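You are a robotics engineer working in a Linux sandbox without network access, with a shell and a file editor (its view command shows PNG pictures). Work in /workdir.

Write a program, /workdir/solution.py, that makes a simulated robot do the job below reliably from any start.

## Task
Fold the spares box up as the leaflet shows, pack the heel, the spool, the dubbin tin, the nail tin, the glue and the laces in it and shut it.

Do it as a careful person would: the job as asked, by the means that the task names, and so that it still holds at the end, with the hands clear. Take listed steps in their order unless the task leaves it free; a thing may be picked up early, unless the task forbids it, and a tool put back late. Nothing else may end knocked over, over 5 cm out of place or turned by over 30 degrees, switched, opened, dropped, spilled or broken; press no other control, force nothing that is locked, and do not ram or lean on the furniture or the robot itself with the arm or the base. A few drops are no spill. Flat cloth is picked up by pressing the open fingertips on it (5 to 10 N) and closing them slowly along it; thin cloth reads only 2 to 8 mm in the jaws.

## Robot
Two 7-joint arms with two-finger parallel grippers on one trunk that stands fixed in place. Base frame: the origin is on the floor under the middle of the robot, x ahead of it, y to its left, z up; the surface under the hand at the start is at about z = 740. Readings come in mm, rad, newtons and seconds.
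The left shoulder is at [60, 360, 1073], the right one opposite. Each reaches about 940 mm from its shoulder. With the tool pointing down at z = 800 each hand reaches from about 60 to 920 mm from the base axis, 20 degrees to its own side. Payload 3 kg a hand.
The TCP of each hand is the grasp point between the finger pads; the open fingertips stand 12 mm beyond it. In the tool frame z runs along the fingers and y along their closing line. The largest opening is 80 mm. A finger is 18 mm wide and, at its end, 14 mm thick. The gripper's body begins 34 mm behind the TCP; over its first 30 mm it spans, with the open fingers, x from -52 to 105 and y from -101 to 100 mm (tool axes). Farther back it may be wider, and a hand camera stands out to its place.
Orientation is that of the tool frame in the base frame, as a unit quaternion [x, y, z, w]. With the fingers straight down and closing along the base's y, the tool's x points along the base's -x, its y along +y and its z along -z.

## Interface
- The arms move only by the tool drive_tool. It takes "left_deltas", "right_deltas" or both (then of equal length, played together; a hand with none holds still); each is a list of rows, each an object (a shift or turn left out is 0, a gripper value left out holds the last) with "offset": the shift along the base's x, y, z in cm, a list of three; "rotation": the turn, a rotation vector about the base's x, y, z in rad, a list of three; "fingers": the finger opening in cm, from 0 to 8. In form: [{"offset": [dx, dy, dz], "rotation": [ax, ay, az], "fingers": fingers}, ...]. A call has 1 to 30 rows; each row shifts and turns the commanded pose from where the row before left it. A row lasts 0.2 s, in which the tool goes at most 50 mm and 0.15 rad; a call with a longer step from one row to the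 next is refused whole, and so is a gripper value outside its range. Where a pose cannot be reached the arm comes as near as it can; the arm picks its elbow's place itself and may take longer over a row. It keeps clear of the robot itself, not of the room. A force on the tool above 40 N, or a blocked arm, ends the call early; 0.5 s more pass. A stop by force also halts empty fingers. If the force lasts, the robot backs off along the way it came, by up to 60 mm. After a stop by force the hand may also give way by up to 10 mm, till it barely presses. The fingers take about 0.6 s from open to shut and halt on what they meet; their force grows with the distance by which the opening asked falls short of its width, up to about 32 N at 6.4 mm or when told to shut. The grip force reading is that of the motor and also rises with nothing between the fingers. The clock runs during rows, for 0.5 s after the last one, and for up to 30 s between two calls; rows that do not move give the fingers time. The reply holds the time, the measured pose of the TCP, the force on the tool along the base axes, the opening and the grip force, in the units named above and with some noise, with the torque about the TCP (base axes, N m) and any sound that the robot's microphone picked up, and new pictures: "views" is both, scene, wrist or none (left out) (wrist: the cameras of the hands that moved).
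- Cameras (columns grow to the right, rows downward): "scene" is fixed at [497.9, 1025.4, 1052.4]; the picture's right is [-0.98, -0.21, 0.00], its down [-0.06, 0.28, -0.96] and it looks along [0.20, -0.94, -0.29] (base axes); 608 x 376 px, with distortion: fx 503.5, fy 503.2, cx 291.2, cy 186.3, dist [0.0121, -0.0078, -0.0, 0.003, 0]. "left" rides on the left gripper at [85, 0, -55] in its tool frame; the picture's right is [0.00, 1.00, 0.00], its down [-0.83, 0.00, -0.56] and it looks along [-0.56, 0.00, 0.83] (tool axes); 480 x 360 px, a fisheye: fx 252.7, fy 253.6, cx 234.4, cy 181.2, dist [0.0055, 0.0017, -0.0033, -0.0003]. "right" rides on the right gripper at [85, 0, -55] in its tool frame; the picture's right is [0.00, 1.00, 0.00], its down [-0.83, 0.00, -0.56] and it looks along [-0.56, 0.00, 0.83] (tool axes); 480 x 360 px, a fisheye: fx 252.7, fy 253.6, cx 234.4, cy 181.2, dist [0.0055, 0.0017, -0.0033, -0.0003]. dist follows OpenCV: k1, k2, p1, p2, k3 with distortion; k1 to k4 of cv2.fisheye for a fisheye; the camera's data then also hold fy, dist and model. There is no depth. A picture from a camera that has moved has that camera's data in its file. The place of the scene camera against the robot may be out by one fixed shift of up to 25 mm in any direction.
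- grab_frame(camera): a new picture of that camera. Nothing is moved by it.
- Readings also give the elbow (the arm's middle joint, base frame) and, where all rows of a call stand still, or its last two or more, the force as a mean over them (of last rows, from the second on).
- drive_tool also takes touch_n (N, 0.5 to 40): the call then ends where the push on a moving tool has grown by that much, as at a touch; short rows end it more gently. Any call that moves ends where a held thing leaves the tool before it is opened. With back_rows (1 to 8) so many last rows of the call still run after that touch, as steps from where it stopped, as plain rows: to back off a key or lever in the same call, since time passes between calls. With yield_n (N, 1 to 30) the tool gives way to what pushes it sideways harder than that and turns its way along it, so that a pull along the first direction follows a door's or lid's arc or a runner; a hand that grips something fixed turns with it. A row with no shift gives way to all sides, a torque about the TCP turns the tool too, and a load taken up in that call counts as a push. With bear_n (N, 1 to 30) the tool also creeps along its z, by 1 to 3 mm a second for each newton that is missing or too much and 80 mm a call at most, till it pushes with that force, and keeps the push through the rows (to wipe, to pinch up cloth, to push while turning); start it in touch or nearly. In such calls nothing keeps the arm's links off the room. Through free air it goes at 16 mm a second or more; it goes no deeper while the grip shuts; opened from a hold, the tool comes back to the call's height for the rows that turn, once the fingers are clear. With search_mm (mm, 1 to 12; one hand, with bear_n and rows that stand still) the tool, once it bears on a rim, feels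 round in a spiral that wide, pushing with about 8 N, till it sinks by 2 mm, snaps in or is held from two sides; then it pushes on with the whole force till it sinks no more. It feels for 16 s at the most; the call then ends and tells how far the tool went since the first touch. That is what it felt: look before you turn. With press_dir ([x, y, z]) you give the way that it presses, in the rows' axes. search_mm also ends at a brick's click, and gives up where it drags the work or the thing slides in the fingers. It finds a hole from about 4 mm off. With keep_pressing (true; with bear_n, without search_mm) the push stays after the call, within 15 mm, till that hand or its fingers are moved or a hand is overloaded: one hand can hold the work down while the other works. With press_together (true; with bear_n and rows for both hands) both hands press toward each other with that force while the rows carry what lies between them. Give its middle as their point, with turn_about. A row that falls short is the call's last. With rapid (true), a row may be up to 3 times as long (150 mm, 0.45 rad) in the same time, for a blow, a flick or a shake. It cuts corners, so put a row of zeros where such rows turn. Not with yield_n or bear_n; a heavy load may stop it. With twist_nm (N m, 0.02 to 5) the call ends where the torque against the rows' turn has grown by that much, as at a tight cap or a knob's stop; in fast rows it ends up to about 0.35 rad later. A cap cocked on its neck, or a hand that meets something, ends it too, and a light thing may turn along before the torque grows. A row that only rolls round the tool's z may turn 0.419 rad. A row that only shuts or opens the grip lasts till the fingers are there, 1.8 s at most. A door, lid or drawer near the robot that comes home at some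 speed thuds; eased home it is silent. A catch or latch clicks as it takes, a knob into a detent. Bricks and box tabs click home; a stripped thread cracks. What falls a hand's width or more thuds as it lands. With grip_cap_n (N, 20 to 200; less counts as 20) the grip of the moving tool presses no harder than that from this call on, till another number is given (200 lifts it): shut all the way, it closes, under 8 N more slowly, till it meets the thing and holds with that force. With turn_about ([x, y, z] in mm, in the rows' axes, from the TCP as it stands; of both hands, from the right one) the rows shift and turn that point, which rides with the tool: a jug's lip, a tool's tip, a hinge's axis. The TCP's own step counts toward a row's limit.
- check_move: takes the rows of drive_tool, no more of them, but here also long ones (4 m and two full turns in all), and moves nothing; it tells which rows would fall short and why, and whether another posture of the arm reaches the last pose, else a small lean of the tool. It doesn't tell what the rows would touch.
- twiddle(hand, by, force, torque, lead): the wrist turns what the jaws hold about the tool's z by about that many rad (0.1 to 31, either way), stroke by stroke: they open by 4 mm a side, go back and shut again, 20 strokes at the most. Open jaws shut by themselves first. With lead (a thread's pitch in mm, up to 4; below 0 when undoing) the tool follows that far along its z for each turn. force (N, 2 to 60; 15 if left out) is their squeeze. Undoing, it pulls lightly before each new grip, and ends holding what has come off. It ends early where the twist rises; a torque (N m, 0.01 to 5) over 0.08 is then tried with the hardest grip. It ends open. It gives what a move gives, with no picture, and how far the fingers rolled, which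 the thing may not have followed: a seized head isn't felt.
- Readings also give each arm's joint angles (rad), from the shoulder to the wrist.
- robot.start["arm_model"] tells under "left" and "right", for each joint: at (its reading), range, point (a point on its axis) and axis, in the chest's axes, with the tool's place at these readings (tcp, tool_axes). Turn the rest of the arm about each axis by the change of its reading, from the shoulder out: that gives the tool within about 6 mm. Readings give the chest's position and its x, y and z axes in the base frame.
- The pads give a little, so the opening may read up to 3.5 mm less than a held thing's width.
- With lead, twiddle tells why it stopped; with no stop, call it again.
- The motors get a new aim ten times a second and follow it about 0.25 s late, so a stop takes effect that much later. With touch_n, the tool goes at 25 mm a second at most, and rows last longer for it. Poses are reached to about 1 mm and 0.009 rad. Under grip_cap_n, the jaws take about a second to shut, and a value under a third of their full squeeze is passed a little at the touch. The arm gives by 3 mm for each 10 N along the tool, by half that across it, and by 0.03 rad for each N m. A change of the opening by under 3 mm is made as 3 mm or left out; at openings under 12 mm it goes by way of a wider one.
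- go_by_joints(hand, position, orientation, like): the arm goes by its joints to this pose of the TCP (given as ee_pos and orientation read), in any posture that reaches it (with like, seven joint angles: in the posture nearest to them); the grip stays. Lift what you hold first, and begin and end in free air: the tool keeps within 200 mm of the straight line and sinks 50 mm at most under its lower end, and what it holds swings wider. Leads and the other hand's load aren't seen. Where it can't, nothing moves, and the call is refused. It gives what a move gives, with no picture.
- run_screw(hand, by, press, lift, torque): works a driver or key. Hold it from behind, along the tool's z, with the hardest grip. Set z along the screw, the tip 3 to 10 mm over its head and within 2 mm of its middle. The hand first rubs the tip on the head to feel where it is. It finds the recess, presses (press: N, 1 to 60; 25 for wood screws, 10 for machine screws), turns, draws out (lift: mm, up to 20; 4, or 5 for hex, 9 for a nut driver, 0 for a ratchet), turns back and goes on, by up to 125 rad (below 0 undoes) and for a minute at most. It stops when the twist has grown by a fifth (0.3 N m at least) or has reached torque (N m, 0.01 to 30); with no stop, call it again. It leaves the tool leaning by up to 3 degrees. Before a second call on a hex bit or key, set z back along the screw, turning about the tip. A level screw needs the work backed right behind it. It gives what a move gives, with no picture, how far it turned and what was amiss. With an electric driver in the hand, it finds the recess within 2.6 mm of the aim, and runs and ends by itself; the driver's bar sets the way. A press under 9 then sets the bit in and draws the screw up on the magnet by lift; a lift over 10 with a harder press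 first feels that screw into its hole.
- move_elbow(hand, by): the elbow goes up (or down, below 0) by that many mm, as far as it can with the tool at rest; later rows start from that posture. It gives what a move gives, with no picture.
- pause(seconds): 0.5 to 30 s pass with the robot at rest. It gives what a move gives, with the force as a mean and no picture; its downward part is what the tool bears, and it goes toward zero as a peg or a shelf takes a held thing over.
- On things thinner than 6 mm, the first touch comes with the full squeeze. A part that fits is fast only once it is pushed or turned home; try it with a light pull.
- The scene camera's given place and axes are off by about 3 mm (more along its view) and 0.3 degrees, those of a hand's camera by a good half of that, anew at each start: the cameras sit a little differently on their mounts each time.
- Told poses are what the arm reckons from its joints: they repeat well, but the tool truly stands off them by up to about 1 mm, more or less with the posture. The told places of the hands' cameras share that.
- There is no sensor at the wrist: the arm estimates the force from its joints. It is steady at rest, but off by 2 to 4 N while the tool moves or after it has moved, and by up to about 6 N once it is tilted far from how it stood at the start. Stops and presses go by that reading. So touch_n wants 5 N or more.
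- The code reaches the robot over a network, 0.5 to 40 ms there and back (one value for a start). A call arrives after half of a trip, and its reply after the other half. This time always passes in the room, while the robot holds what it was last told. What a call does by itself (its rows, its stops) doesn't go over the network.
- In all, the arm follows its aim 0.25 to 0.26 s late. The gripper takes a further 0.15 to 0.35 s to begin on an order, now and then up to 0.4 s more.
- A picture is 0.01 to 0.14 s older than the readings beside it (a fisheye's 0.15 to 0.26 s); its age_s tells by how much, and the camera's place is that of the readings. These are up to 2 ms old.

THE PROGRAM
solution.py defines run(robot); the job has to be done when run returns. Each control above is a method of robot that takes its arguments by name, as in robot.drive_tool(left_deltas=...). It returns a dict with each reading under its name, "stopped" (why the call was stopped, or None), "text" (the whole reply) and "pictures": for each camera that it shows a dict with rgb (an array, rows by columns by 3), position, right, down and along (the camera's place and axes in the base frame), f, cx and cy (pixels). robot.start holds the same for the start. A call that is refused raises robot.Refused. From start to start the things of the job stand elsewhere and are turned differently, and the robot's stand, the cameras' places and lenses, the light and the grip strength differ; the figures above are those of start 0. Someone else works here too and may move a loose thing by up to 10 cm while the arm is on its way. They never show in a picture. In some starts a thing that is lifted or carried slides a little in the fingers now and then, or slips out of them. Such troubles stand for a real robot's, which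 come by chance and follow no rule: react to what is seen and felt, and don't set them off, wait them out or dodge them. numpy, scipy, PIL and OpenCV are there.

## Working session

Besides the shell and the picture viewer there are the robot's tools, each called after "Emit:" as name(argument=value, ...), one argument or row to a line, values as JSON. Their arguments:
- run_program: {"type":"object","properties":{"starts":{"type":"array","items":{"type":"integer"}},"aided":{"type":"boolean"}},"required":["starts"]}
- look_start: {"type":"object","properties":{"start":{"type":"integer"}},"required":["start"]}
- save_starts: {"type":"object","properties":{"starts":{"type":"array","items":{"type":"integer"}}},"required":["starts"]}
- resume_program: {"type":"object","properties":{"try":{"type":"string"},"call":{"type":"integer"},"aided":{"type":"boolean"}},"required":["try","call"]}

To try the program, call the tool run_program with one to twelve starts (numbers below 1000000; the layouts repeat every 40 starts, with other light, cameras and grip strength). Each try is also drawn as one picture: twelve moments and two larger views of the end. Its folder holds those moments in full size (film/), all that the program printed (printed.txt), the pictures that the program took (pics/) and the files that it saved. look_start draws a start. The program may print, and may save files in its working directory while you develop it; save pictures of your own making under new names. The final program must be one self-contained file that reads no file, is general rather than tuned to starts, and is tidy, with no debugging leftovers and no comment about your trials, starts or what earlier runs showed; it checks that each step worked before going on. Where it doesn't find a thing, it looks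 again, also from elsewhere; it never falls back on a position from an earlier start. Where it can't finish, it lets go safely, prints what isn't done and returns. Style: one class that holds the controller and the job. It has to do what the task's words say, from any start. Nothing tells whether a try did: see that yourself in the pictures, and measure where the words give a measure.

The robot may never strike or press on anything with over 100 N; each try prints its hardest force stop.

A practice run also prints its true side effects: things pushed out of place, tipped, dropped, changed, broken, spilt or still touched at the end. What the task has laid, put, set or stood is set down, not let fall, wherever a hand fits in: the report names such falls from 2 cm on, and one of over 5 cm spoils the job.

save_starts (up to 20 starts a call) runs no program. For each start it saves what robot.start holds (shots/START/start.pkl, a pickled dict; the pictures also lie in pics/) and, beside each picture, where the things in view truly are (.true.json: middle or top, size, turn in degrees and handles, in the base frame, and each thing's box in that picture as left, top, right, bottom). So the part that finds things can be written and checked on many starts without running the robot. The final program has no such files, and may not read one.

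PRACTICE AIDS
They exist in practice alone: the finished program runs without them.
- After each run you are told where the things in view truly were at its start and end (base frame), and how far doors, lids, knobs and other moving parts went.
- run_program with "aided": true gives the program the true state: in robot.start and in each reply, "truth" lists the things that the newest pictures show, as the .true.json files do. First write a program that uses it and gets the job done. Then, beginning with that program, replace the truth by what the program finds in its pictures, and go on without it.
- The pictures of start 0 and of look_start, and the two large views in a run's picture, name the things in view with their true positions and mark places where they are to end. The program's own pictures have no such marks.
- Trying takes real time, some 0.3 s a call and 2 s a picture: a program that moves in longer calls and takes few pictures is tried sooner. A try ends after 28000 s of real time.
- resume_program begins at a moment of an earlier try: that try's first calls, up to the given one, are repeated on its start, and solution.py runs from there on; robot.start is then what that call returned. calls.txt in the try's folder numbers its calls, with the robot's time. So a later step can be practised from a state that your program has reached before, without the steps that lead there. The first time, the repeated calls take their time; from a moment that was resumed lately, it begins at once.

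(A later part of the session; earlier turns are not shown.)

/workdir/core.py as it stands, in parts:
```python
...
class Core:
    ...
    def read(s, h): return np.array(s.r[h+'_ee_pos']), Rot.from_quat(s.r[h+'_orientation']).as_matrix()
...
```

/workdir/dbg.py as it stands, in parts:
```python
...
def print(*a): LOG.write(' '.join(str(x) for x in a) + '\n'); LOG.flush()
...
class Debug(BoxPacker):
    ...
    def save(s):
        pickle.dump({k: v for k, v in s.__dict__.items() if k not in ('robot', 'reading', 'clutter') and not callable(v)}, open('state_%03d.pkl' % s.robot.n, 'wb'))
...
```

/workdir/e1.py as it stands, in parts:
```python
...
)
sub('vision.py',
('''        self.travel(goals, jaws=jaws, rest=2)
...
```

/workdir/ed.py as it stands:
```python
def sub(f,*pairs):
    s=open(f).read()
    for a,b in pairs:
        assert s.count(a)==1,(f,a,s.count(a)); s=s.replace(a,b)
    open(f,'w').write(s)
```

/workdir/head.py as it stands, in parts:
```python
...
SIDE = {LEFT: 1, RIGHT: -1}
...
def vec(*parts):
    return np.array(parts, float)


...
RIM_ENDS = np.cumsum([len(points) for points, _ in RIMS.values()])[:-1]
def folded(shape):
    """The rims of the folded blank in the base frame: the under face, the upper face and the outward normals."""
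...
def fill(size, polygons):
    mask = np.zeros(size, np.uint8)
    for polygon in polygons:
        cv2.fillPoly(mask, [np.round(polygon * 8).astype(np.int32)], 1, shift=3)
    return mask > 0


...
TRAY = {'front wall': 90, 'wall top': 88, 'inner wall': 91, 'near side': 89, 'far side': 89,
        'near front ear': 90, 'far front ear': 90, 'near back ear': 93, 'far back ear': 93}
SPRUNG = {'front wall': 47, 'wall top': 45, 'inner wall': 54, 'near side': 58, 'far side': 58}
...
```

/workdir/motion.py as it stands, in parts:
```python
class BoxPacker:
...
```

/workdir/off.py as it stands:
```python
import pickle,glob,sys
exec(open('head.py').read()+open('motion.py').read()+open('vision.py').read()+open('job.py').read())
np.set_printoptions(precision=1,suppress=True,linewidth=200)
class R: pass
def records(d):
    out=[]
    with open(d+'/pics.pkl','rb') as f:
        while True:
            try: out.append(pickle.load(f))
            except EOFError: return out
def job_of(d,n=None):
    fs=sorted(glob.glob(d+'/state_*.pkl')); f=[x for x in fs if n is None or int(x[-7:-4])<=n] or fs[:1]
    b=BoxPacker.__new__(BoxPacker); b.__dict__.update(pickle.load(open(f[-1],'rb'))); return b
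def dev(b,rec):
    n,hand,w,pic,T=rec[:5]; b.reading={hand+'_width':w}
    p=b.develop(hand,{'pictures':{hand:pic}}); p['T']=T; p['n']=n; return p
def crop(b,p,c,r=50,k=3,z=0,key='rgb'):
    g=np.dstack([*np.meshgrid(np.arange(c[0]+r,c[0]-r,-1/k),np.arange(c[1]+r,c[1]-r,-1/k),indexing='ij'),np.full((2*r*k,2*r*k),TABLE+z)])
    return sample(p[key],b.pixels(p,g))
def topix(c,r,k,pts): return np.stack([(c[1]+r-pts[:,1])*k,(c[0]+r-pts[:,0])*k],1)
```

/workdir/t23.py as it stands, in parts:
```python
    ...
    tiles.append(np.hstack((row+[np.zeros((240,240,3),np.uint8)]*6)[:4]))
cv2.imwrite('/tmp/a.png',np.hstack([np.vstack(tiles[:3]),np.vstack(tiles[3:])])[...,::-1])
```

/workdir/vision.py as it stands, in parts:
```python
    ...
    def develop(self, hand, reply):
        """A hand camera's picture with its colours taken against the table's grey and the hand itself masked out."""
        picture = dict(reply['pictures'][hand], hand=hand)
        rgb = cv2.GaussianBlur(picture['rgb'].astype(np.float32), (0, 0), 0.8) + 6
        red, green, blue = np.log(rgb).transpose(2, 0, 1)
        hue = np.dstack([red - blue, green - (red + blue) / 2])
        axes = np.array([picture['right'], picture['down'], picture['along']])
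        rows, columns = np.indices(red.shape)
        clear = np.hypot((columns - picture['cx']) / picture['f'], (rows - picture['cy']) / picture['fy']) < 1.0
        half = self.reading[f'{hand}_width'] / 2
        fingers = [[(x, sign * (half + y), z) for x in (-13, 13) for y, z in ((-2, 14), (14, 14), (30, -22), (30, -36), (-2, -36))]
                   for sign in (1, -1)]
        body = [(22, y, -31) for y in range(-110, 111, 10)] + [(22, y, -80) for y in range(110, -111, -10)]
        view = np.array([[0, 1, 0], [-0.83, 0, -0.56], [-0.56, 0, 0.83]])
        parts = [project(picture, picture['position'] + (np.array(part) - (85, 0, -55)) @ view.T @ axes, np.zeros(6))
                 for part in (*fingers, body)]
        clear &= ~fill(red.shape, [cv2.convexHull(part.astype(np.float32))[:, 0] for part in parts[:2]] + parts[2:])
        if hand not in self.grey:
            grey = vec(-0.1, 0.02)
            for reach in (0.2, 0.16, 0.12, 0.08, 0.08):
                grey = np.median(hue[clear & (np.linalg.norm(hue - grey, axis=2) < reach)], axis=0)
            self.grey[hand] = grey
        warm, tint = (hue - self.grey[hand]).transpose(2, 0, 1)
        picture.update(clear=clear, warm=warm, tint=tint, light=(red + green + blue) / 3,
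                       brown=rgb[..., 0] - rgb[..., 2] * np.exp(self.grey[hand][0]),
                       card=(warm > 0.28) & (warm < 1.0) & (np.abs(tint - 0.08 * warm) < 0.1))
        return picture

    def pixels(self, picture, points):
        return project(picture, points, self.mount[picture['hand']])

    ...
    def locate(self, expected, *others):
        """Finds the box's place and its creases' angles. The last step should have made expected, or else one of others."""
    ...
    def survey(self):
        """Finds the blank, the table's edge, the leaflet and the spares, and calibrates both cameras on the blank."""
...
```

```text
truly, parts that move: spares box right side turns from 90 (shut) to 0 (open) degrees: 0 at the start, -0.1 to 0 on the way, 0 at the end; spares box front wall turns from 90 (shut) to 0 (open) degrees: -0 at the start, -0 to -0 on the way, 0 at the end; spares box right front ear turns from 90 (shut) to 0 (open) degrees: -0 at the start, -0 to 170.6 on the way, 98.4 at the end; spares box back wall turns from 90 (shut) to 0 (open) degrees: -0 at the start, -0 to 0.1 on the way, -0 at the end; spares box wall top turns from 90 (shut) to 0 (open) degrees: -0 at the start, -0 to -0 on the way, -0 at the end; spares box right back ear turns from 90 (shut) to 0 (open) degrees: 0 at the start, 0 to 37 on the way, 14.2 at the end; spares box inner wall turns from 90 (shut) to 0 (open) degrees: -0 at the start, -0 to -0 on the way, -0 at the end; spares box left back ear turns from 90 (shut) to 0 (open) degrees: 0 at the start, 0 to 38 on the way, 14.8 at the end
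Stopped: couldn't fold the front ears. Not done: fold the box, pack the heel, pack the spool, pack the dubbin tin, pack the nail tin, pack the glue, pack the laces, shut the box.

start 227: the program ran to its end; ended at 888 s after 444 calls; force stops 0; side effects: none; picture: runs/084_start227/film.png
truly, at the start (base frame, mm): spares box middle [529.0, 229.0, 742.0], turned -5.0 degrees; heel middle [652.0, -299.0, 748.0], turned 159.0 degrees; spares box inside top [529.0, 230.0, 743.0], turned -5.0 degrees; spool middle [466.0, -178.0, 751.0], turned 87.0 degrees; dubbin tin middle [641.0, -100.0, 748.0], turned 37.0 degrees; nail tin middle [497.0, -58.0, 748.0], turned -31.0 degrees; glue middle [443.0, -266.0, 749.0], turned -7.0 degrees; laces middle [849.0, -151.0, 749.0], turned 102.0 degrees; spares box back wall middle [539.0, 342.0, 742.0], turned to -0.1 degrees (shut 90.0, open 0.0); spares box front wall middle [520.0, 116.0, 742.0], turned to 0.0 degrees (shut 90.0, open 0.0); spares box right side middle [667.0, 217.0, 742.0], turned to -0.0 degrees (shut 90.0, open 0.0); spares box wall top middle [517.0, 86.0, 742.0], turned to -0.0 degrees (shut 90.0, open 0.0); spares box left side middle [392.0, 240.0, 742.0], turned to -0.0 degrees (shut 90.0, open 0.0); spares box right back ear middle [676.0, 329.0, 742.0], turned to -0.0 degrees (shut 90.0, open 0.0); spares box right front ear middle [658.0, 105.0, 742.0], turned to 0.0 degrees (shut 90.0, open 0.0); spares box inner wall middle [515.0, 57.0, 742.0], turned to 0.0 degrees (shut 90.0, open 0.0)
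truly, at the end (base frame, mm): spares box middle [484.0, 3.0, 741.0], turned 0.0 degrees; spares box wall top middle [484.0, -80.0, 795.0], turned to 85.0 degrees (shut 90.0, open 0.0); spares box front wall middle [484.0, -84.0, 768.0], turned to 89.5 degrees (shut 90.0, open 0.0); spares box inner wall middle [484.0, -76.0, 769.0], turned to 94.2 degrees (shut 90.0, open 0.0); spares box lid middle [484.0, 10.0, 792.0], turned to 94.2 degrees (shut 90.0, open 0.0); spares box right side middle [596.0, 3.0, 768.0], turned to 89.6 degrees (shut 90.0, open 0.0); spares box left side middle [372.0, 3.0, 768.0], turned to 89.6 degrees (shut 90.0, open 0.0); spares box back wall middle [484.0, 91.0, 768.0], turned to 87.8 degrees (shut 90.0, open 0.0); leaflet middle [860.0, 220.0, 873.0], turned -83.0 degrees; suede eraser middle [512.0, -582.0, 757.0], turned -90.0 degrees
truly, parts that move: spares box back wall turns from 90 (shut) to 0 (open) degrees: -0.1 at the start, -1.2 to 90.6 on the way, 87.8 at the end; spares box front wall turns from 90 (shut) to 0 (open) degrees: 0 at the start, 0 to 90.5 on the way, 89.5 at the end; spares box right side turns from 90 (shut) to 0 (open) degrees: -0 at the start, -0 to 92 on the way, 89.6 at the end; spares box wall top turns from 90 (shut) to 0 (open) degrees: -0 at the start, -0 to 98.6 on the way, 85 at the end; spares box left side turns from 90 (shut) to 0 (open) degrees: -0 at the start, -0.3 to 92 on the way, 89.6 at the end; spares box right back ear turns from 90 (shut) to 0 (open) degrees: -0 at the start, -0 to 165.7 on the way, 89.8 at the end; spares box right front ear turns from 90 (shut) to 0 (open) degrees: 0 at the start, 0 to 166.6 on the way, 89.6 at the end; spares box inner wall turns from 90 (shut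) to 0 (open) degrees: 0 at the start, 0 to 111.3 on the way, 94.2 at the end
The box is folded, packed and shut.

start 228: the program ran to its end; ended at 837 s after 423 calls; force stops 0; side effects: none; picture: runs/084_start228/film.png
truly, at the start (base frame, mm): spares box middle [589.0, 115.0, 741.0], turned -1.0 degrees; heel middle [573.0, -177.0, 748.0], turned 67.0 degrees; spares box inside top [589.0, 117.0, 743.0], turned -1.0 degrees; spool middle [461.0, -260.0, 751.0], turned 59.0 degrees; dubbin tin middle [564.0, -259.0, 748.0], turned -94.0 degrees; nail tin middle [549.0, -51.0, 751.0], turned -21.0 degrees; glue middle [664.0, -266.0, 749.0], turned -120.0 degrees; laces middle [457.0, -124.0, 749.0], turned -147.0 degrees; spares box right side middle [727.0, 112.0, 741.0], turned to -0.0 degrees (shut 90.0, open 0.0); spares box front wall middle [586.0, 2.0, 741.0], turned to -0.0 degrees (shut 90.0, open 0.0); spares box back wall middle [591.0, 228.0, 741.0], turned to 0.0 degrees (shut 90.0, open 0.0); spares box wall top middle [586.0, -28.0, 741.0], turned to 0.0 degrees (shut 90.0, open 0.0); spares box right front ear middle [724.0, 0.0, 741.0], turned to -0.0 degrees (shut 90.0, open 0.0); spares box right back ear middle [729.0, 225.0, 741.0], turned to 0.0 degrees (shut 90.0, open 0.0); spares box left side middle [451.0, 118.0, 741.0], turned to 0.0 degrees (shut 90.0, open 0.0); spares box inner wall middle [585.0, -57.0, 741.0], turned to 0.0 degrees (shut 90.0, open 0.0)
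truly, at the end (base frame, mm): spares box wall top middle [544.0, -82.0, 795.0], turned to 86.1 degrees (shut 90.0, open 0.0); spares box front wall middle [544.0, -85.0, 768.0], turned to 89.5 degrees (shut 90.0, open 0.0); spares box inner wall middle [544.0, -78.0, 769.0], turned to 93.1 degrees (shut 90.0, open 0.0); spares box lid middle [544.0, 9.0, 792.0], turned to 94.2 degrees (shut 90.0, open 0.0); spares box right side middle [656.0, 1.0, 768.0], turned to 89.6 degrees (shut 90.0, open 0.0); spares box left side middle [433.0, 2.0, 768.0], turned to 89.6 degrees (shut 90.0, open 0.0); spares box back wall middle [545.0, 89.0, 768.0], turned to 87.8 degrees (shut 90.0, open 0.0); suede eraser middle [562.0, -532.0, 757.0], turned -90.0 degrees; cream jar middle [472.0, -547.0, 763.0], turned -90.0 degrees; leaflet middle [909.0, 183.0, 873.0], turned -94.0 degrees
truly, parts that move: spares box right side turns from 90 (shut) to 0 (open) degrees: -0 at the start, -0.1 to 92 on the way, 89.6 at the end; spares box front wall turns from 90 (shut) to 0 (open) degrees: -0 at the start, -0 to 90.5 on the way, 89.5 at the end; spares box back wall turns from 90 (shut) to 0 (open) degrees: 0 at the start, -0.4 to 90.6 on the way, 87.8 at the end; spares box wall top turns from 90 (shut) to 0 (open) degrees: 0 at the start, 0 to 98.4 on the way, 86.1 at the end; spares box right front ear turns from 90 (shut) to 0 (open) degrees: -0 at the start, -0 to 164.8 on the way, 89.6 at the end; spares box right back ear turns from 90 (shut) to 0 (open) degrees: 0 at the start, 0 to 166.2 on the way, 89.7 at the end; spares box left side turns from 90 (shut) to 0 (open) degrees: 0 at the start, -0.1 to 92 on the way, 89.6 at the end; spares box inner wall turns from 90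 (shut) to 0 (open) degrees: 0 at the start, 0 to 110.5 on the way, 93.1 at the end
The box is folded, packed and shut.

start 229: the program ran to its end; ended at 853 s after 426 calls; force stops 0; side effects: none; picture: runs/084_start229/film.png
truly, at the start (base frame, mm): spares box middle [565.0, 246.0, 742.0], turned -28.0 degrees; heel middle [739.0, -12.0, 748.0], turned 67.0 degrees; spares box inside top [565.0, 248.0, 743.0], turned -28.0 degrees; spool middle [660.0, -96.0, 751.0], turned 8.0 degrees; dubbin tin middle [598.0, -27.0, 748.0], turned -153.0 degrees; nail tin middle [650.0, -220.0, 748.0], turned -152.0 degrees; glue middle [451.0, -36.0, 749.0], turned -61.0 degrees; laces middle [823.0, -146.0, 749.0], turned 134.0 degrees; spares box left side middle [442.0, 310.0, 742.0], turned to -0.0 degrees (shut 90.0, open 0.0); spares box left back ear middle [494.0, 410.0, 742.0], turned to -0.0 degrees (shut 90.0, open 0.0); spares box left front ear middle [390.0, 210.0, 742.0], turned to -0.0 degrees (shut 90.0, open 0.0); spares box back wall middle [617.0, 347.0, 742.0], turned to -0.1 degrees (shut 90.0, open 0.0); spares box front wall middle [512.0, 146.0, 742.0], turned to 0.0 degrees (shut 90.0, open 0.0); spares box wall top middle [498.0, 119.0, 742.0], turned to -0.0 degrees (shut 90.0, open 0.0); suede eraser middle [562.0, -482.0, 757.0], turned -90.0 degrees; spares box inner wall middle [485.0, 93.0, 742.0], turned to 0.0 degrees (shut 90.0, open 0.0)
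truly, at the end (base frame, mm): spares box wall top middle [563.0, -82.0, 795.0], turned to 85.4 degrees (shut 90.0, open 0.0); spares box front wall middle [563.0, -86.0, 768.0], turned to 89.5 degrees (shut 90.0, open 0.0); spares box inner wall middle [563.0, -78.0, 769.0], turned to 93.8 degrees (shut 90.0, open 0.0); spares box lid middle [563.0, 8.0, 792.0], turned to 94.0 degrees (shut 90.0, open 0.0); spares box left side middle [451.0, 1.0, 768.0], turned to 89.5 degrees (shut 90.0, open 0.0); spares box right side middle [675.0, 1.0, 768.0], turned to 89.5 degrees (shut 90.0, open 0.0); spares box back wall middle [563.0, 89.0, 768.0], turned to 87.7 degrees (shut 90.0, open 0.0); suede eraser middle [562.0, -482.0, 757.0], turned -90.0 degrees; cream jar middle [472.0, -497.0, 763.0], turned -90.0 degrees; leaflet middle [952.0, 240.0, 873.0], turned -94.0 degrees
truly, parts that move: spares box left side turns from 90 (shut) to 0 (open) degrees: -0 at the start, -0.1 to 92 on the way, 89.5 at the end; spares box left back ear turns from 90 (shut) to 0 (open) degrees: -0 at the start, -0 to 165.5 on the way, 89.7 at the end; spares box left front ear turns from 90 (shut) to 0 (open) degrees: -0 at the start, -0 to 164.4 on the way, 89.6 at the end; spares box back wall turns from 90 (shut) to 0 (open) degrees: -0.1 at the start, -0.3 to 90.6 on the way, 87.7 at the end; spares box front wall turns from 90 (shut) to 0 (open) degrees: 0 at the start, 0 to 90.5 on the way, 89.5 at the end; spares box wall top turns from 90 (shut) to 0 (open) degrees: -0 at the start, -0 to 98.7 on the way, 85.4 at the end; spares box inner wall turns from 90 (shut) to 0 (open) degrees: 0 at the start, 0 to 110.1 on the way, 93.8 at the end; spares box lid turns from 90 (shut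) to 0 (open) degrees: 0.1 at the start, -1.5 to 94 on the way, 94 at the end
The box is folded, packed and shut.

start 230: the program ran to its end; ended at 757 s after 372 calls; force stops 0; side effects: none; picture: runs/084_start230/film.png
truly, at the start (base frame, mm): spares box middle [512.0, 126.0, 741.0], turned 11.0 degrees; heel middle [706.0, -129.0, 748.0], turned -102.0 degrees; spares box inside top [512.0, 127.0, 743.0], turned 11.0 degrees; spool middle [673.0, -286.0, 751.0], turned -104.0 degrees; dubbin tin middle [553.0, -304.0, 748.0], turned 21.0 degrees; nail tin middle [582.0, -145.0, 748.0], turned -157.0 degrees; glue middle [404.0, -170.0, 749.0], turned -44.0 degrees; laces middle [547.0, -221.0, 749.0], turned -9.0 degrees; spares box right side middle [648.0, 152.0, 741.0], turned to 0.0 degrees (shut 90.0, open 0.0); spares box back wall middle [491.0, 237.0, 741.0], turned to -0.0 degrees (shut 90.0, open 0.0); spares box right back ear middle [627.0, 262.0, 741.0], turned to 0.0 degrees (shut 90.0, open 0.0); leaflet middle [848.0, 148.0, 873.0], turned -90.0 degrees; spares box front wall middle [534.0, 15.0, 741.0], turned to -0.0 degrees (shut 90.0, open 0.0); spares box right front ear middle [669.0, 41.0, 741.0], turned to -0.0 degrees (shut 90.0, open 0.0); spares box wall top middle [539.0, -15.0, 741.0], turned to -0.0 degrees (shut 90.0, open 0.0); spares box lid middle [471.0, 343.0, 741.0], turned to 0.0 degrees (shut 90.0, open 0.0)
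truly, at the end (base frame, mm): spares box wall top middle [491.0, -82.0, 795.0], turned to 85.0 degrees (shut 90.0, open 0.0); spares box front wall middle [491.0, -85.0, 768.0], turned to 89.5 degrees (shut 90.0, open 0.0); spares box inner wall middle [491.0, -78.0, 769.0], turned to 94.2 degrees (shut 90.0, open 0.0); spares box lid middle [491.0, 8.0, 792.0], turned to 94.2 degrees (shut 90.0, open 0.0); spares box right side middle [603.0, 1.0, 768.0], turned to 89.6 degrees (shut 90.0, open 0.0); spares box left side middle [380.0, 2.0, 768.0], turned to 89.6 degrees (shut 90.0, open 0.0); spares box back wall middle [492.0, 89.0, 768.0], turned to 87.8 degrees (shut 90.0, open 0.0); leaflet middle [848.0, 148.0, 873.0], turned -90.0 degrees; suede eraser middle [512.0, -582.0, 757.0], turned -90.0 degrees
truly, parts that move: spares box right side turns from 90 (shut) to 0 (open) degrees: 0 at the start, -0.2 to 92 on the way, 89.6 at the end; spares box back wall turns from 90 (shut) to 0 (open) degrees: -0 at the start, -0.8 to 90.6 on the way, 87.8 at the end; spares box right back ear turns from 90 (shut) to 0 (open) degrees: 0 at the start, 0 to 166.3 on the way, 89.8 at the end; spares box front wall turns from 90 (shut) to 0 (open) degrees: -0 at the start, -0 to 90.6 on the way, 89.5 at the end; spares box right front ear turns from 90 (shut) to 0 (open) degrees: -0 at the start, -0 to 164.7 on the way, 89.6 at the end; spares box wall top turns from 90 (shut) to 0 (open) degrees: -0 at the start, -0 to 98.7 on the way, 85 at the end; spares box lid turns from 90 (shut) to 0 (open) degrees: 0 at the start, -1.4 to 94.2 on the way, 94.2 at the end; spares box left back ear turns from 90 (shut) to 0 (open) degrees: 0 at the start, 0 to 165.5 on the way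, 89.8 at the end
The box is folded, packed and shut.

start 231: the program ran to its end; ended at 955 s after 483 calls; force stops 0; side effects: none; picture: runs/084_start231/film.png
truly, at the start (base frame, mm): spares box middle [592.0, 272.0, 741.0], turned -1.0 degrees; heel middle [860.0, -107.0, 748.0], turned -132.0 degrees; spares box inside top [592.0, 274.0, 743.0], turned -1.0 degrees; spool middle [675.0, -17.0, 751.0], turned -175.0 degrees; dubbin tin middle [800.0, -211.0, 748.0], turned -97.0 degrees; nail tin middle [568.0, -216.0, 748.0], turned -15.0 degrees; glue middle [562.0, 22.0, 749.0], turned 132.0 degrees; laces middle [629.0, -137.0, 749.0], turned -103.0 degrees; spares box front wall middle [589.0, 159.0, 741.0], turned to -0.0 degrees (shut 90.0, open 0.0); spares box wall top middle [589.0, 129.0, 741.0], turned to -0.0 degrees (shut 90.0, open 0.0); spares box right side middle [730.0, 269.0, 741.0], turned to 0.0 degrees (shut 90.0, open 0.0); spares box back wall middle [595.0, 385.0, 741.0], turned to -0.0 degrees (shut 90.0, open 0.0); spares box inner wall middle [588.0, 100.0, 741.0], turned to -0.0 degrees (shut 90.0, open 0.0); spares box right front ear middle [727.0, 156.0, 741.0], turned to -0.0 degrees (shut 90.0, open 0.0); spares box left side middle [454.0, 275.0, 741.0], turned to 0.0 degrees (shut 90.0, open 0.0); spares box left front ear middle [451.0, 163.0, 741.0], turned to -0.0 degrees (shut 90.0, open 0.0)
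truly, at the end (base frame, mm): spares box wall top middle [584.0, -87.0, 795.0], turned to 86.2 degrees (shut 90.0, open 0.0); spares box front wall middle [584.0, -90.0, 768.0], turned to 89.5 degrees (shut 90.0, open 0.0); spares box inner wall middle [584.0, -83.0, 769.0], turned to 93.0 degrees (shut 90.0, open 0.0); spares box lid flap middle [584.0, -78.0, 768.0], turned to 85.9 degrees (shut 90.0, open 0.0); spares box lid middle [584.0, 4.0, 792.0], turned to 93.9 degrees (shut 90.0, open 0.0); spares box right side middle [696.0, -4.0, 768.0], turned to 89.5 degrees (shut 90.0, open 0.0); spares box left side middle [473.0, -2.0, 768.0], turned to 89.5 degrees (shut 90.0, open 0.0); spares box back wall middle [585.0, 85.0, 768.0], turned to 87.7 degrees (shut 90.0, open 0.0); suede eraser middle [612.0, -482.0, 757.0], turned -90.0 degrees; cream jar middle [522.0, -497.0, 763.0], turned -90.0 degrees
truly, parts that move: spares box front wall turns from 90 (shut) to 0 (open) degrees: -0 at the start, -0 to 90.5 on the way, 89.5 at the end; spares box wall top turns from 90 (shut) to 0 (open) degrees: -0 at the start, -0 to 98.7 on the way, 86.2 at the end; spares box right side turns from 90 (shut) to 0 (open) degrees: 0 at the start, 0 to 92 on the way, 89.5 at the end; spares box back wall turns from 90 (shut) to 0 (open) degrees: -0 at the start, -1.1 to 90.6 on the way, 87.7 at the end; spares box inner wall turns from 90 (shut) to 0 (open) degrees: -0 at the start, -0 to 110 on the way, 93 at the end; spares box right front ear turns from 90 (shut) to 0 (open) degrees: -0 at the start, -0 to 166.2 on the way, 89.6 at the end; spares box left side turns from 90 (shut) to 0 (open) degrees: 0 at the start, -0.5 to 91.5 on the way, 89.5 at the end; spares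 box left front ear turns from 90 (shut) to 0 (open) degrees: -0 at the start, -0.1 to 165 on the way, 89.6 at the end
The box is folded, packed and shut.
```

```bash
cd /workdir && cp solution.py old83/sol084.py; ls runs/084_start226 runs/084_start226/film; ls runs/084_start226/pics | tail -30 | tr '\n' ' '; sed -n '75,135p' runs/084_start226/calls.txt | cut -c1-110; cat rebuild.py
```

```text
runs/084_start226:
calls.txt
film
film.png
pics
printed.txt
solution.py

runs/084_start226/film:
00_0s.png
01_19s.png
02_46s.png
03_63s.png
04_86s.png
05_105s.png
06_135s.png
07_161s.png
08_204s.png
09_241s.png
10_302s.png
11_346s.png
079_right.json 079_right.png 094_left.json 094_left.png 095_right.json 095_right.png 111_left.json 111_left.png 112_right.json 112_right.png 133_left.json 133_left.png 134_right.json 134_right.png 154_left.json 154_left.png 155_right.json 155_right.png 174_left.json 174_left.png 175_right.json 175_right.png 195_left.json 195_left.png 196_right.json 196_right.png 216_left.json 216_left.png 217_right.json 217_right.png 75 131.1 s grab_frame
76 134.7 s drive_tool
77 136.6 s drive_tool
78 138.2 s drive_tool
79 139.3 s drive_tool
80 141.1 s drive_tool
81 142.4 s drive_tool
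82 143.8 s drive_tool
83 144.9 s drive_tool
84 145.9 s drive_tool
85 152.2 s drive_tool
86 153.6 s drive_tool
87 158.1 s drive_tool
88 158.1 s grab_frame
89 158.2 s grab_frame
90 160.7 s drive_tool
91 162.4 s drive_tool
92 163.7 s drive_tool
93 166.3 s drive_tool
94 170.0 s drive_tool
95 172.6 s drive_tool
96 174.1 s drive_tool
97 175.0 s drive_tool
98 178.4 s drive_tool
99 182.9 s drive_tool
100 186.5 s drive_tool
101 188.1 s drive_tool
102 189.0 s drive_tool
103 191.9 s drive_tool
104 192.9 s drive_tool
105 196.2 s drive_tool
106 196.2 s grab_frame
107 196.3 s grab_frame
108 198.8 s drive_tool
109 200.3 s drive_tool
110 201.7 s drive_tool
111 204.2 s drive_tool
112 208.0 s drive_tool
113 210.5 s drive_tool
114 212.1 s drive_tool
115 213.0 s drive_tool
116 216.3 s drive_tool
117 220.1 s drive_tool
118 222.6 s drive_tool
119 224.2 s drive_tool
120 225.3 s drive_tool
121 228.2 s drive_tool
122 229.2 s drive_tool
123 232.5 s drive_tool
124 232.5 s grab_frame
125 232.6 s grab_frame
126 235.1 s drive_tool
127 236.7 s drive_tool
128 238.1 s drive_tool
129 241.0 s drive_tool
130 244.7 s drive_tool
131 247.3 s drive_tool
132 248.8 s drive_tool
133 249.8 s drive_tool
134 253.1 s drive_tool
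135 256.8 s drive_tool
# rebuild.py RUNDIR START X Y : state (calibration + packed tray) of an unaided try, from its saved pictures
exec(open('off.py').read())
import json
d,s,X,Y=sys.argv[1],sys.argv[2],float(sys.argv[3]),float(sys.argv[4])
class Rob: start=pickle.load(open(f'shots/{s}/start.pkl','rb'))
b=BoxPacker(Rob); files=sorted(glob.glob(d+'/pics/*.png'))[3:]
def photograph(views,jaws=0):
    out=[]
    for hand in views:
        f=files.pop(0); assert hand in f
        pic={k:(np.array(v) if isinstance(v,list) else v) for k,v in json.load(open(f[:-3]+'json')).items()}; pic['rgb']=cv2.imread(f)[...,::-1].copy()
        b.reading=dict(b.reading,**{hand+'_width':jaws}); out.append(b.develop(hand,{'pictures':{hand:pic}}))
    return out
b.photograph=photograph; b.survey(); print(b.shape['x'],b.shape['y'],b.mount,b.table_edge,b.leaflet[:,0].min())
b.adopt({**b.shape,**TRAY,'x':X,'y':Y,'yaw':0,'back wall':43,'lid':6,'near wing':95,'far wing':95,'flap':60},np.zeros(100))
b.settled={*TRAY,'near wing','far wing','flap'}
pickle.dump({k:v for k,v in b.__dict__.items() if k not in ('robot','reading','clutter') and not callable(v)},open(d+'/state.pkl','wb'))
```

View /workdir/runs/084_start226/film.png

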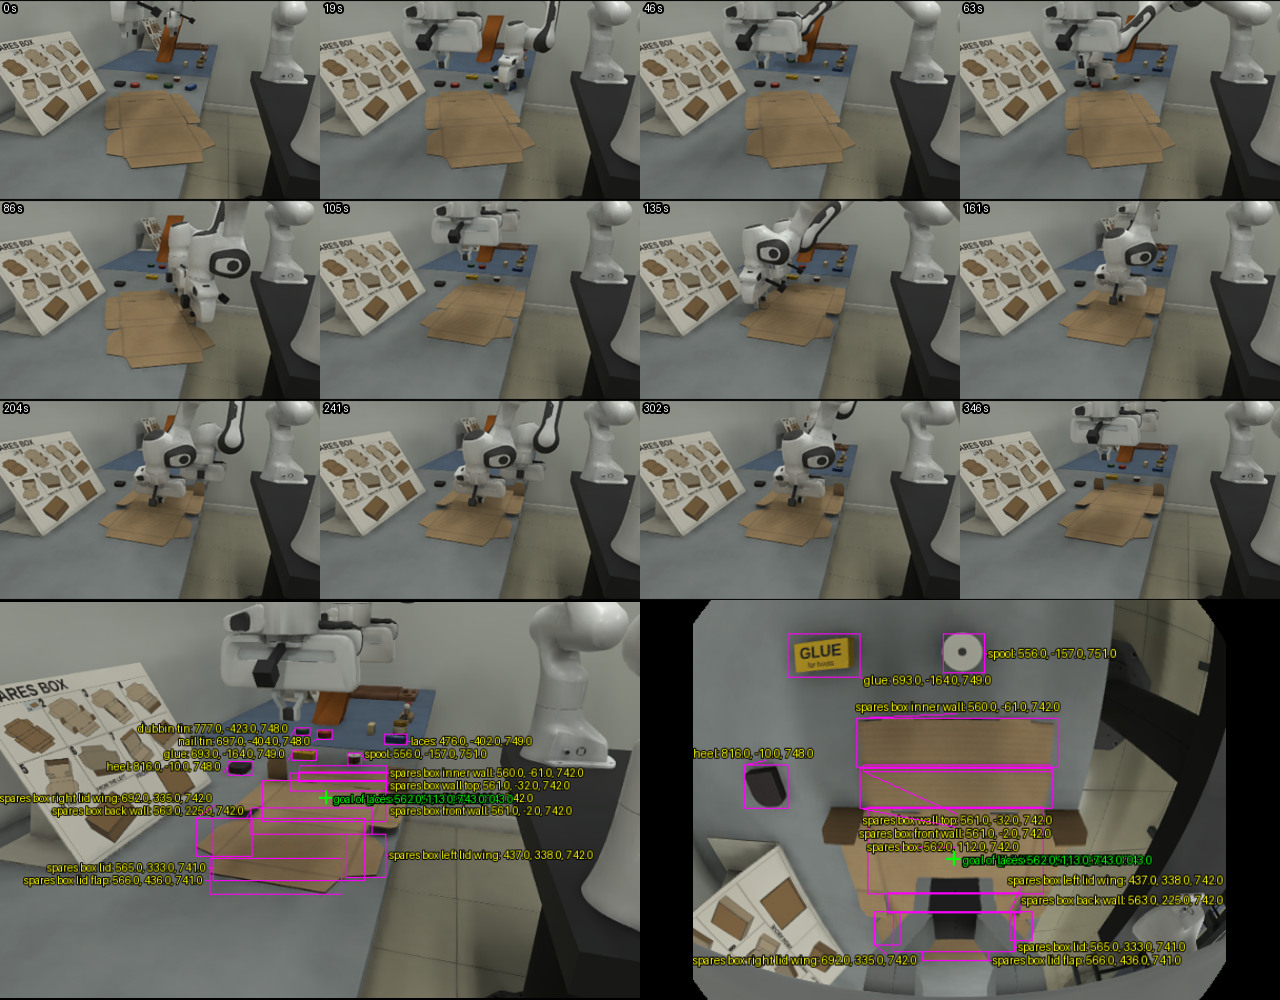

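Emit:
save_starts(
  starts=[226,222,224],
)

```text
shots/226: start.pkl, pics/000_scene.true.json, pics/000_right.true.json, pics/000_left.true.json
shots/222: start.pkl, pics/000_scene.true.json, pics/000_right.true.json, pics/000_left.true.json
shots/224: start.pkl, pics/000_scene.true.json, pics/000_right.true.json, pics/000_left.true.json
```

```bash
cd /workdir && cat > t25.py <<'E'
exec(open('off.py').read())
import json
d,s='runs/084_start226','226'
class Rob: start=pickle.load(open(f'shots/{s}/start.pkl','rb'))
b=BoxPacker(Rob); files=sorted(glob.glob(d+'/pics/*.png'))[3:]
def load(f,hand,jaws):
    pic={k:(np.array(v) if isinstance(v,list) else v) for k,v in json.load(open(f[:-3]+'json')).items()}; pic['rgb']=cv2.imread(f)[...,::-1].copy()
    b.reading=dict(b.reading,**{hand+'_width':jaws}); return b.develop(hand,{'pictures':{hand:pic}})
def photograph(views,jaws=0):
    return [load(files.pop(0),hand,jaws) for hand in views]
b.photograph=photograph; b.survey(); print(b.shape['x'],b.shape['y'],b.mount,b.table_edge,b.grey)
lefts=[f for f in files if 'left' in f]
def show(): print({''.join(w[0] for w in k.split()):round(v) for k,v in b.shape.items() if abs(v)>3})
exp=[({},),({'x':560,'y':110,'yaw':0},),({'near front ear':14,'near back ear':14},),({'far front ear':14,'far back ear':14},)]+[({'near front ear':90,'far front ear':90},{'near front ear':90})]*5
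print(len(lefts)); tiles=[]
for f,e in zip(lefts,exp):
    i=files.index(f); pics=[load(f,'left',0),load(files[i+1],'right',0)]
    if 'x' in e[0]: b.shape.update(e[0]); e=({},)
    b.photograph_box=lambda *a: pics
    b.locate(*e); show()
    if len(tiles)<2 and len(e)>1:
        for p in pics:
            im=np.clip(p['rgb']*1.5,0,255).astype(np.uint8).copy(); m=np.dstack([p['card']*255,p['card']*255,(~p['clear'])*255]).astype(np.uint8)
            for poly in np.split(b.pixels(p,folded(b.shape)[1]),RIM_ENDS): cv2.polylines(m,[np.round(poly).astype(np.int32)],True,(255,0,0),1)
            tiles.append(np.hstack([im,m]))
cv2.imwrite('/tmp/a.png',np.vstack(tiles)[...,::-1])
E
sleep 20; python3 t25.py
```

```text
589.3217290657403 222.41499272591807 {'left': array([ 0.6,  0.8,  0.3, -0.2,  0.2,  0.1]), 'right': array([0., 0., 0., 0., 0., 0.])} 398.0 {'left': array([0., 0.], dtype=float32), 'right': array([-0.2,  0. ], dtype=float32)}
9
{'x': 589, 'y': 25}
{'x': 557, 'y': 110}
{'nfe': 15, 'nbe': 15, 'x': 558, 'y': 110}
{'nfe': 14, 'nbe': 15, 'ffe': 15, 'fbe': 15, 'x': 559, 'y': 110}
{'nfe': 13, 'nbe': 15, 'ffe': 16, 'fbe': 15, 'x': 560, 'y': 111}
{'nfe': 13, 'nbe': 15, 'ffe': 16, 'fbe': 15, 'x': 560, 'y': 112}
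{'nfe': 13, 'nbe': 15, 'ffe': 16, 'fbe': 15, 'x': 561, 'y': 112}
{'nfe': 13, 'nbe': 15, 'ffe': 16, 'fbe': 15, 'x': 561, 'y': 112}
{'nfe': 13, 'nbe': 15, 'ffe': 13, 'fbe': 15, 'x': 561, 'y': 112}
```

View /tmp/a.png

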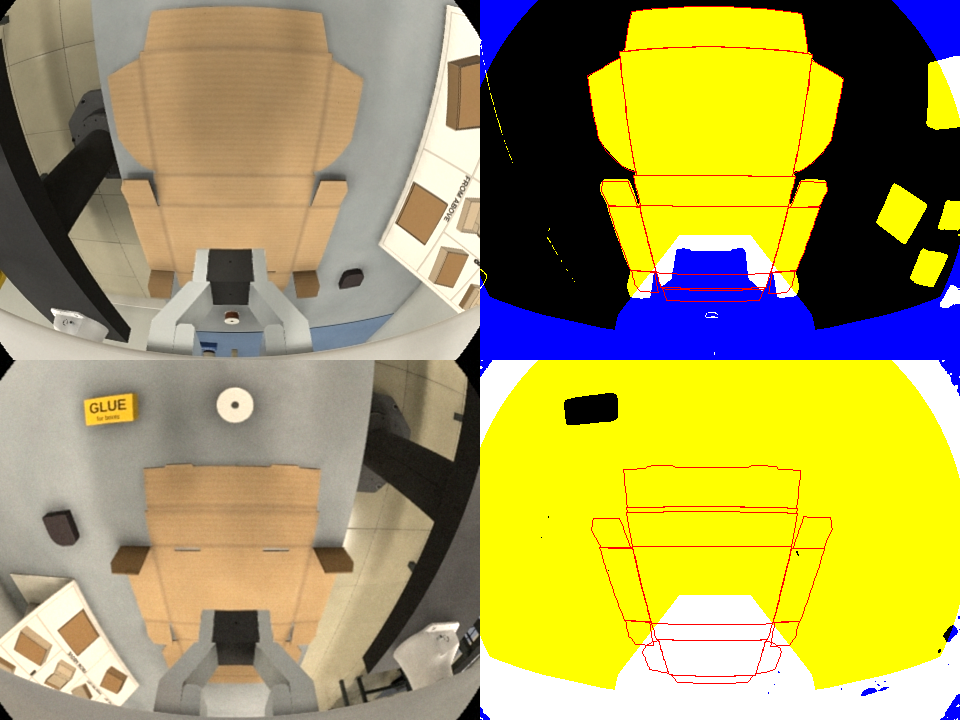

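Emit:
save_starts(
  starts=[500,501,502,503,504,505,506,507,508,509,510,511,512,513,514,515,516,517,518,519],
)

```text
shots/500: start.pkl, pics/000_scene.true.json, pics/000_right.true.json, pics/000_left.true.json
shots/501: start.pkl, pics/000_scene.true.json, pics/000_right.true.json, pics/000_left.true.json
shots/502: start.pkl, pics/000_scene.true.json, pics/000_right.true.json, pics/000_left.true.json
shots/503: start.pkl, pics/000_scene.true.json, pics/000_right.true.json, pics/000_left.true.json
shots/504: start.pkl, pics/000_scene.true.json, pics/000_right.true.json, pics/000_left.true.json
shots/505: start.pkl, pics/000_scene.true.json, pics/000_right.true.json, pics/000_left.true.json
shots/506: start.pkl, pics/000_scene.true.json, pics/000_right.true.json, pics/000_left.true.json
shots/507: start.pkl, pics/000_scene.true.json, pics/000_right.true.json, pics/000_left.true.json
shots/508: start.pkl, pics/000_scene.true.json, pics/000_right.true.json, pics/000_left.true.json
shots/509: start.pkl, pics/000_scene.true.json, pics/000_right.true.json, pics/000_left.true.json
shots/510: start.pkl, pics/000_scene.true.json, pics/000_right.true.json, pics/000_left.true.json
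shots/511: start.pkl, pics/000_scene.true.json, pics/000_right.true.json, pics/000_left.true.json
shots/512: start.pkl, pics/000_scene.true.json, pics/000_right.true.json, pics/000_left.true.json
shots/513: start.pkl, pics/000_scene.true.json, pics/000_right.true.json, pics/000_left.true.json
shots/514: start.pkl, pics/000_scene.true.json, pics/000_right.true.json, pics/000_left.true.json
shots/515: start.pkl, pics/000_scene.true.json, pics/000_right.true.json, pics/000_left.true.json
shots/516: start.pkl, pics/000_scene.true.json, pics/000_right.true.json, pics/000_left.true.json
shots/517: start.pkl, pics/000_scene.true.json, pics/000_right.true.json, pics/000_left.true.json
shots/518: start.pkl, pics/000_scene.true.json, pics/000_right.true.json, pics/000_left.true.json
shots/519: start.pkl, pics/000_scene.true.json, pics/000_right.true.json, pics/000_left.true.json
```

```bash
cd /workdir; ls shots | wc -l; ls -d runs/*/pics | wc -l; python3 - <<'E'
import cv2,numpy as np
ims=[np.hstack([cv2.imread(f'/workdir/shots/{s}/pics/000_{h}.png') for h in ('left','right')]) for s in (226,506)]
cv2.imwrite('/tmp/a.png',np.vstack(ims))
E
```

```text
64
203
```

View /tmp/a.png

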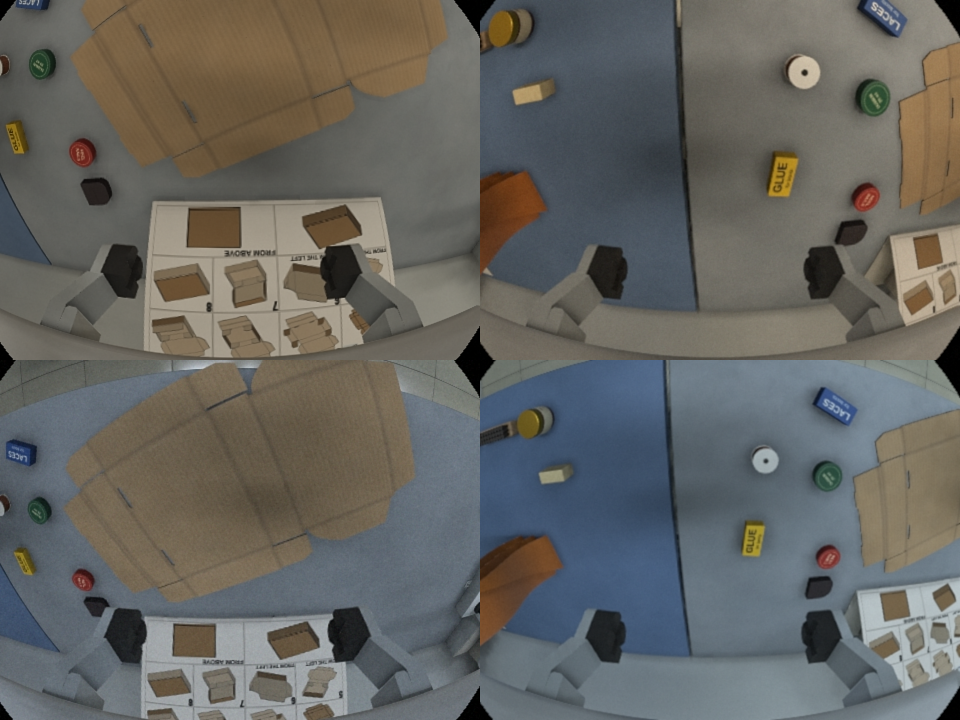

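```bash
cd /workdir && cat > t26.py <<'E'
exec(open('off.py').read())
import json,re
np.set_printoptions(precision=3)
seen={}
for d in glob.glob('runs/*/pics')+glob.glob('shots/*/pics'):
    s=int(re.search(r'(\d+)/pics',d)[1]) 
    if glob.glob(d+'/000_left.png'): seen[s]=d
print(len(seen))
rows=[]
for s,d in sorted(seen.items()):
    for hand in SIDE:
        f=f'{d}/000_{hand}.png'
        pic={k:(np.array(v) if isinstance(v,list) else v) for k,v in json.load(open(f[:-3]+'json')).items()}; pic['rgb']=cv2.imread(f)[...,::-1].copy()
        b=BoxPacker.__new__(BoxPacker); b.grey={}; b.reading={hand+'_width':80}
        p=b.develop(hand,{'pictures':{hand:pic}}); g=b.grey[hand]
        hue=np.dstack([p['warm'],p['tint']])+g
        corners=np.vstack([hue[345:358,40:110].reshape(-1,2),hue[345:358,370:440].reshape(-1,2)])
        body=np.median(corners,axis=0)
        body2=np.median(hue[-8:,90:390].reshape(-1,2),axis=0)
        near=np.mean(np.linalg.norm(hue-g,axis=2)[p['clear']]<0.08)
        rows.append((s,hand=='right',*g,*body,*body2,near))
R_=np.array(rows); np.save('/tmp/g.npy',R_)
for a in (4,6):
    D=R_[:,2:4]-R_[:,a:a+2]; print(np.percentile(D,[0,1,5,50,95,99,100],axis=0).T)
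print(np.percentile(R_[:,[2,3,8]],[0,1,5,50,95,99,100],axis=0).T)
D=R_[:,2:4]-R_[:,4:6]
print(R_[np.linalg.norm(D-np.median(D,axis=0),axis=1)>0.05])
E
python3 t26.py
```

```text
134
[[-0.369 -0.104 -0.09  -0.062 -0.042 -0.036  0.087]
 [-0.021 -0.008 -0.005  0.002  0.008  0.012  0.017]]
[[-0.363 -0.143 -0.129 -0.069 -0.042 -0.036  0.022]
 [-0.025 -0.011 -0.008 -0.002  0.005  0.01   0.012]]
[[-0.281 -0.215 -0.175 -0.071  0.029  0.063  0.085]
 [-0.018 -0.012 -0.004  0.018  0.038  0.048  0.056]
 [ 0.247  0.261  0.287  0.41   0.53   0.596  0.614]]
[[226.      1.     -0.204   0.003   0.164   0.024   0.158   0.029   0.354]
 [500.      0.     -0.009   0.032  -0.097   0.015  -0.032   0.022   0.266]]
```

```bash
cd /workdir && python3 - <<'E'
from ed import sub
sub('vision.py',
("""        clear = np.hypot((columns - picture['cx']) / picture['f'], (rows - picture['cy']) / picture['fy']) < 1.0
""","""        lens = np.hypot((columns - picture['cx']) / picture['f'], (rows - picture['cy']) / picture['fy']) < 1.0
"""),
("""        clear &= ~fill(""","""        clear = lens & ~fill("""),
("""            grey = vec(-0.1, 0.02)
            for reach in (0.2, 0.16, 0.12, 0.08, 0.08):
""","""            # Whatever the light and the camera, the table is a shade bluer than the gripper's body along the picture's lower edge.
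            grey = np.median(hue[-8:][lens[-8:]], axis=0) - (0.075, 0)
            for reach in (0.1, 0.08, 0.08):
"""))
E
cp /tmp/g.npy /tmp/g0.npy; python3 t26.py; python3 - <<'E'
import numpy as np
np.set_printoptions(precision=3,suppress=True)
a,b=np.load('/tmp/g0.npy'),np.load('/tmp/g.npy'); d=np.linalg.norm(a[:,2:4]-b[:,2:4],axis=1)
print(np.percentile(d,[50,90,99])); print(np.hstack([a[:,:4],b[:,2:4]])[d>0.01])
import cv2
cv2.imwrite('/tmp/a.png',cv2.imread('/workdir/shots/500/pics/000_left.png'))
E
```

```text
134
[[-0.106 -0.102 -0.089 -0.062 -0.043 -0.037 -0.035]
 [-0.008 -0.007 -0.005  0.002  0.008  0.01   0.015]]
[[-0.172 -0.14  -0.128 -0.069 -0.043 -0.037 -0.033]
 [-0.012 -0.01  -0.008 -0.002  0.005  0.009  0.012]]
[[-0.281 -0.215 -0.175 -0.071  0.031  0.074  0.107]
 [-0.018 -0.012 -0.004  0.018  0.038  0.048  0.056]
 [ 0.247  0.261  0.287  0.41   0.53   0.596  0.614]]
[]
[0. 0. 0.]
[[226.      1.     -0.204   0.003   0.107   0.027]
 [500.      0.     -0.009   0.032  -0.158   0.021]]
```

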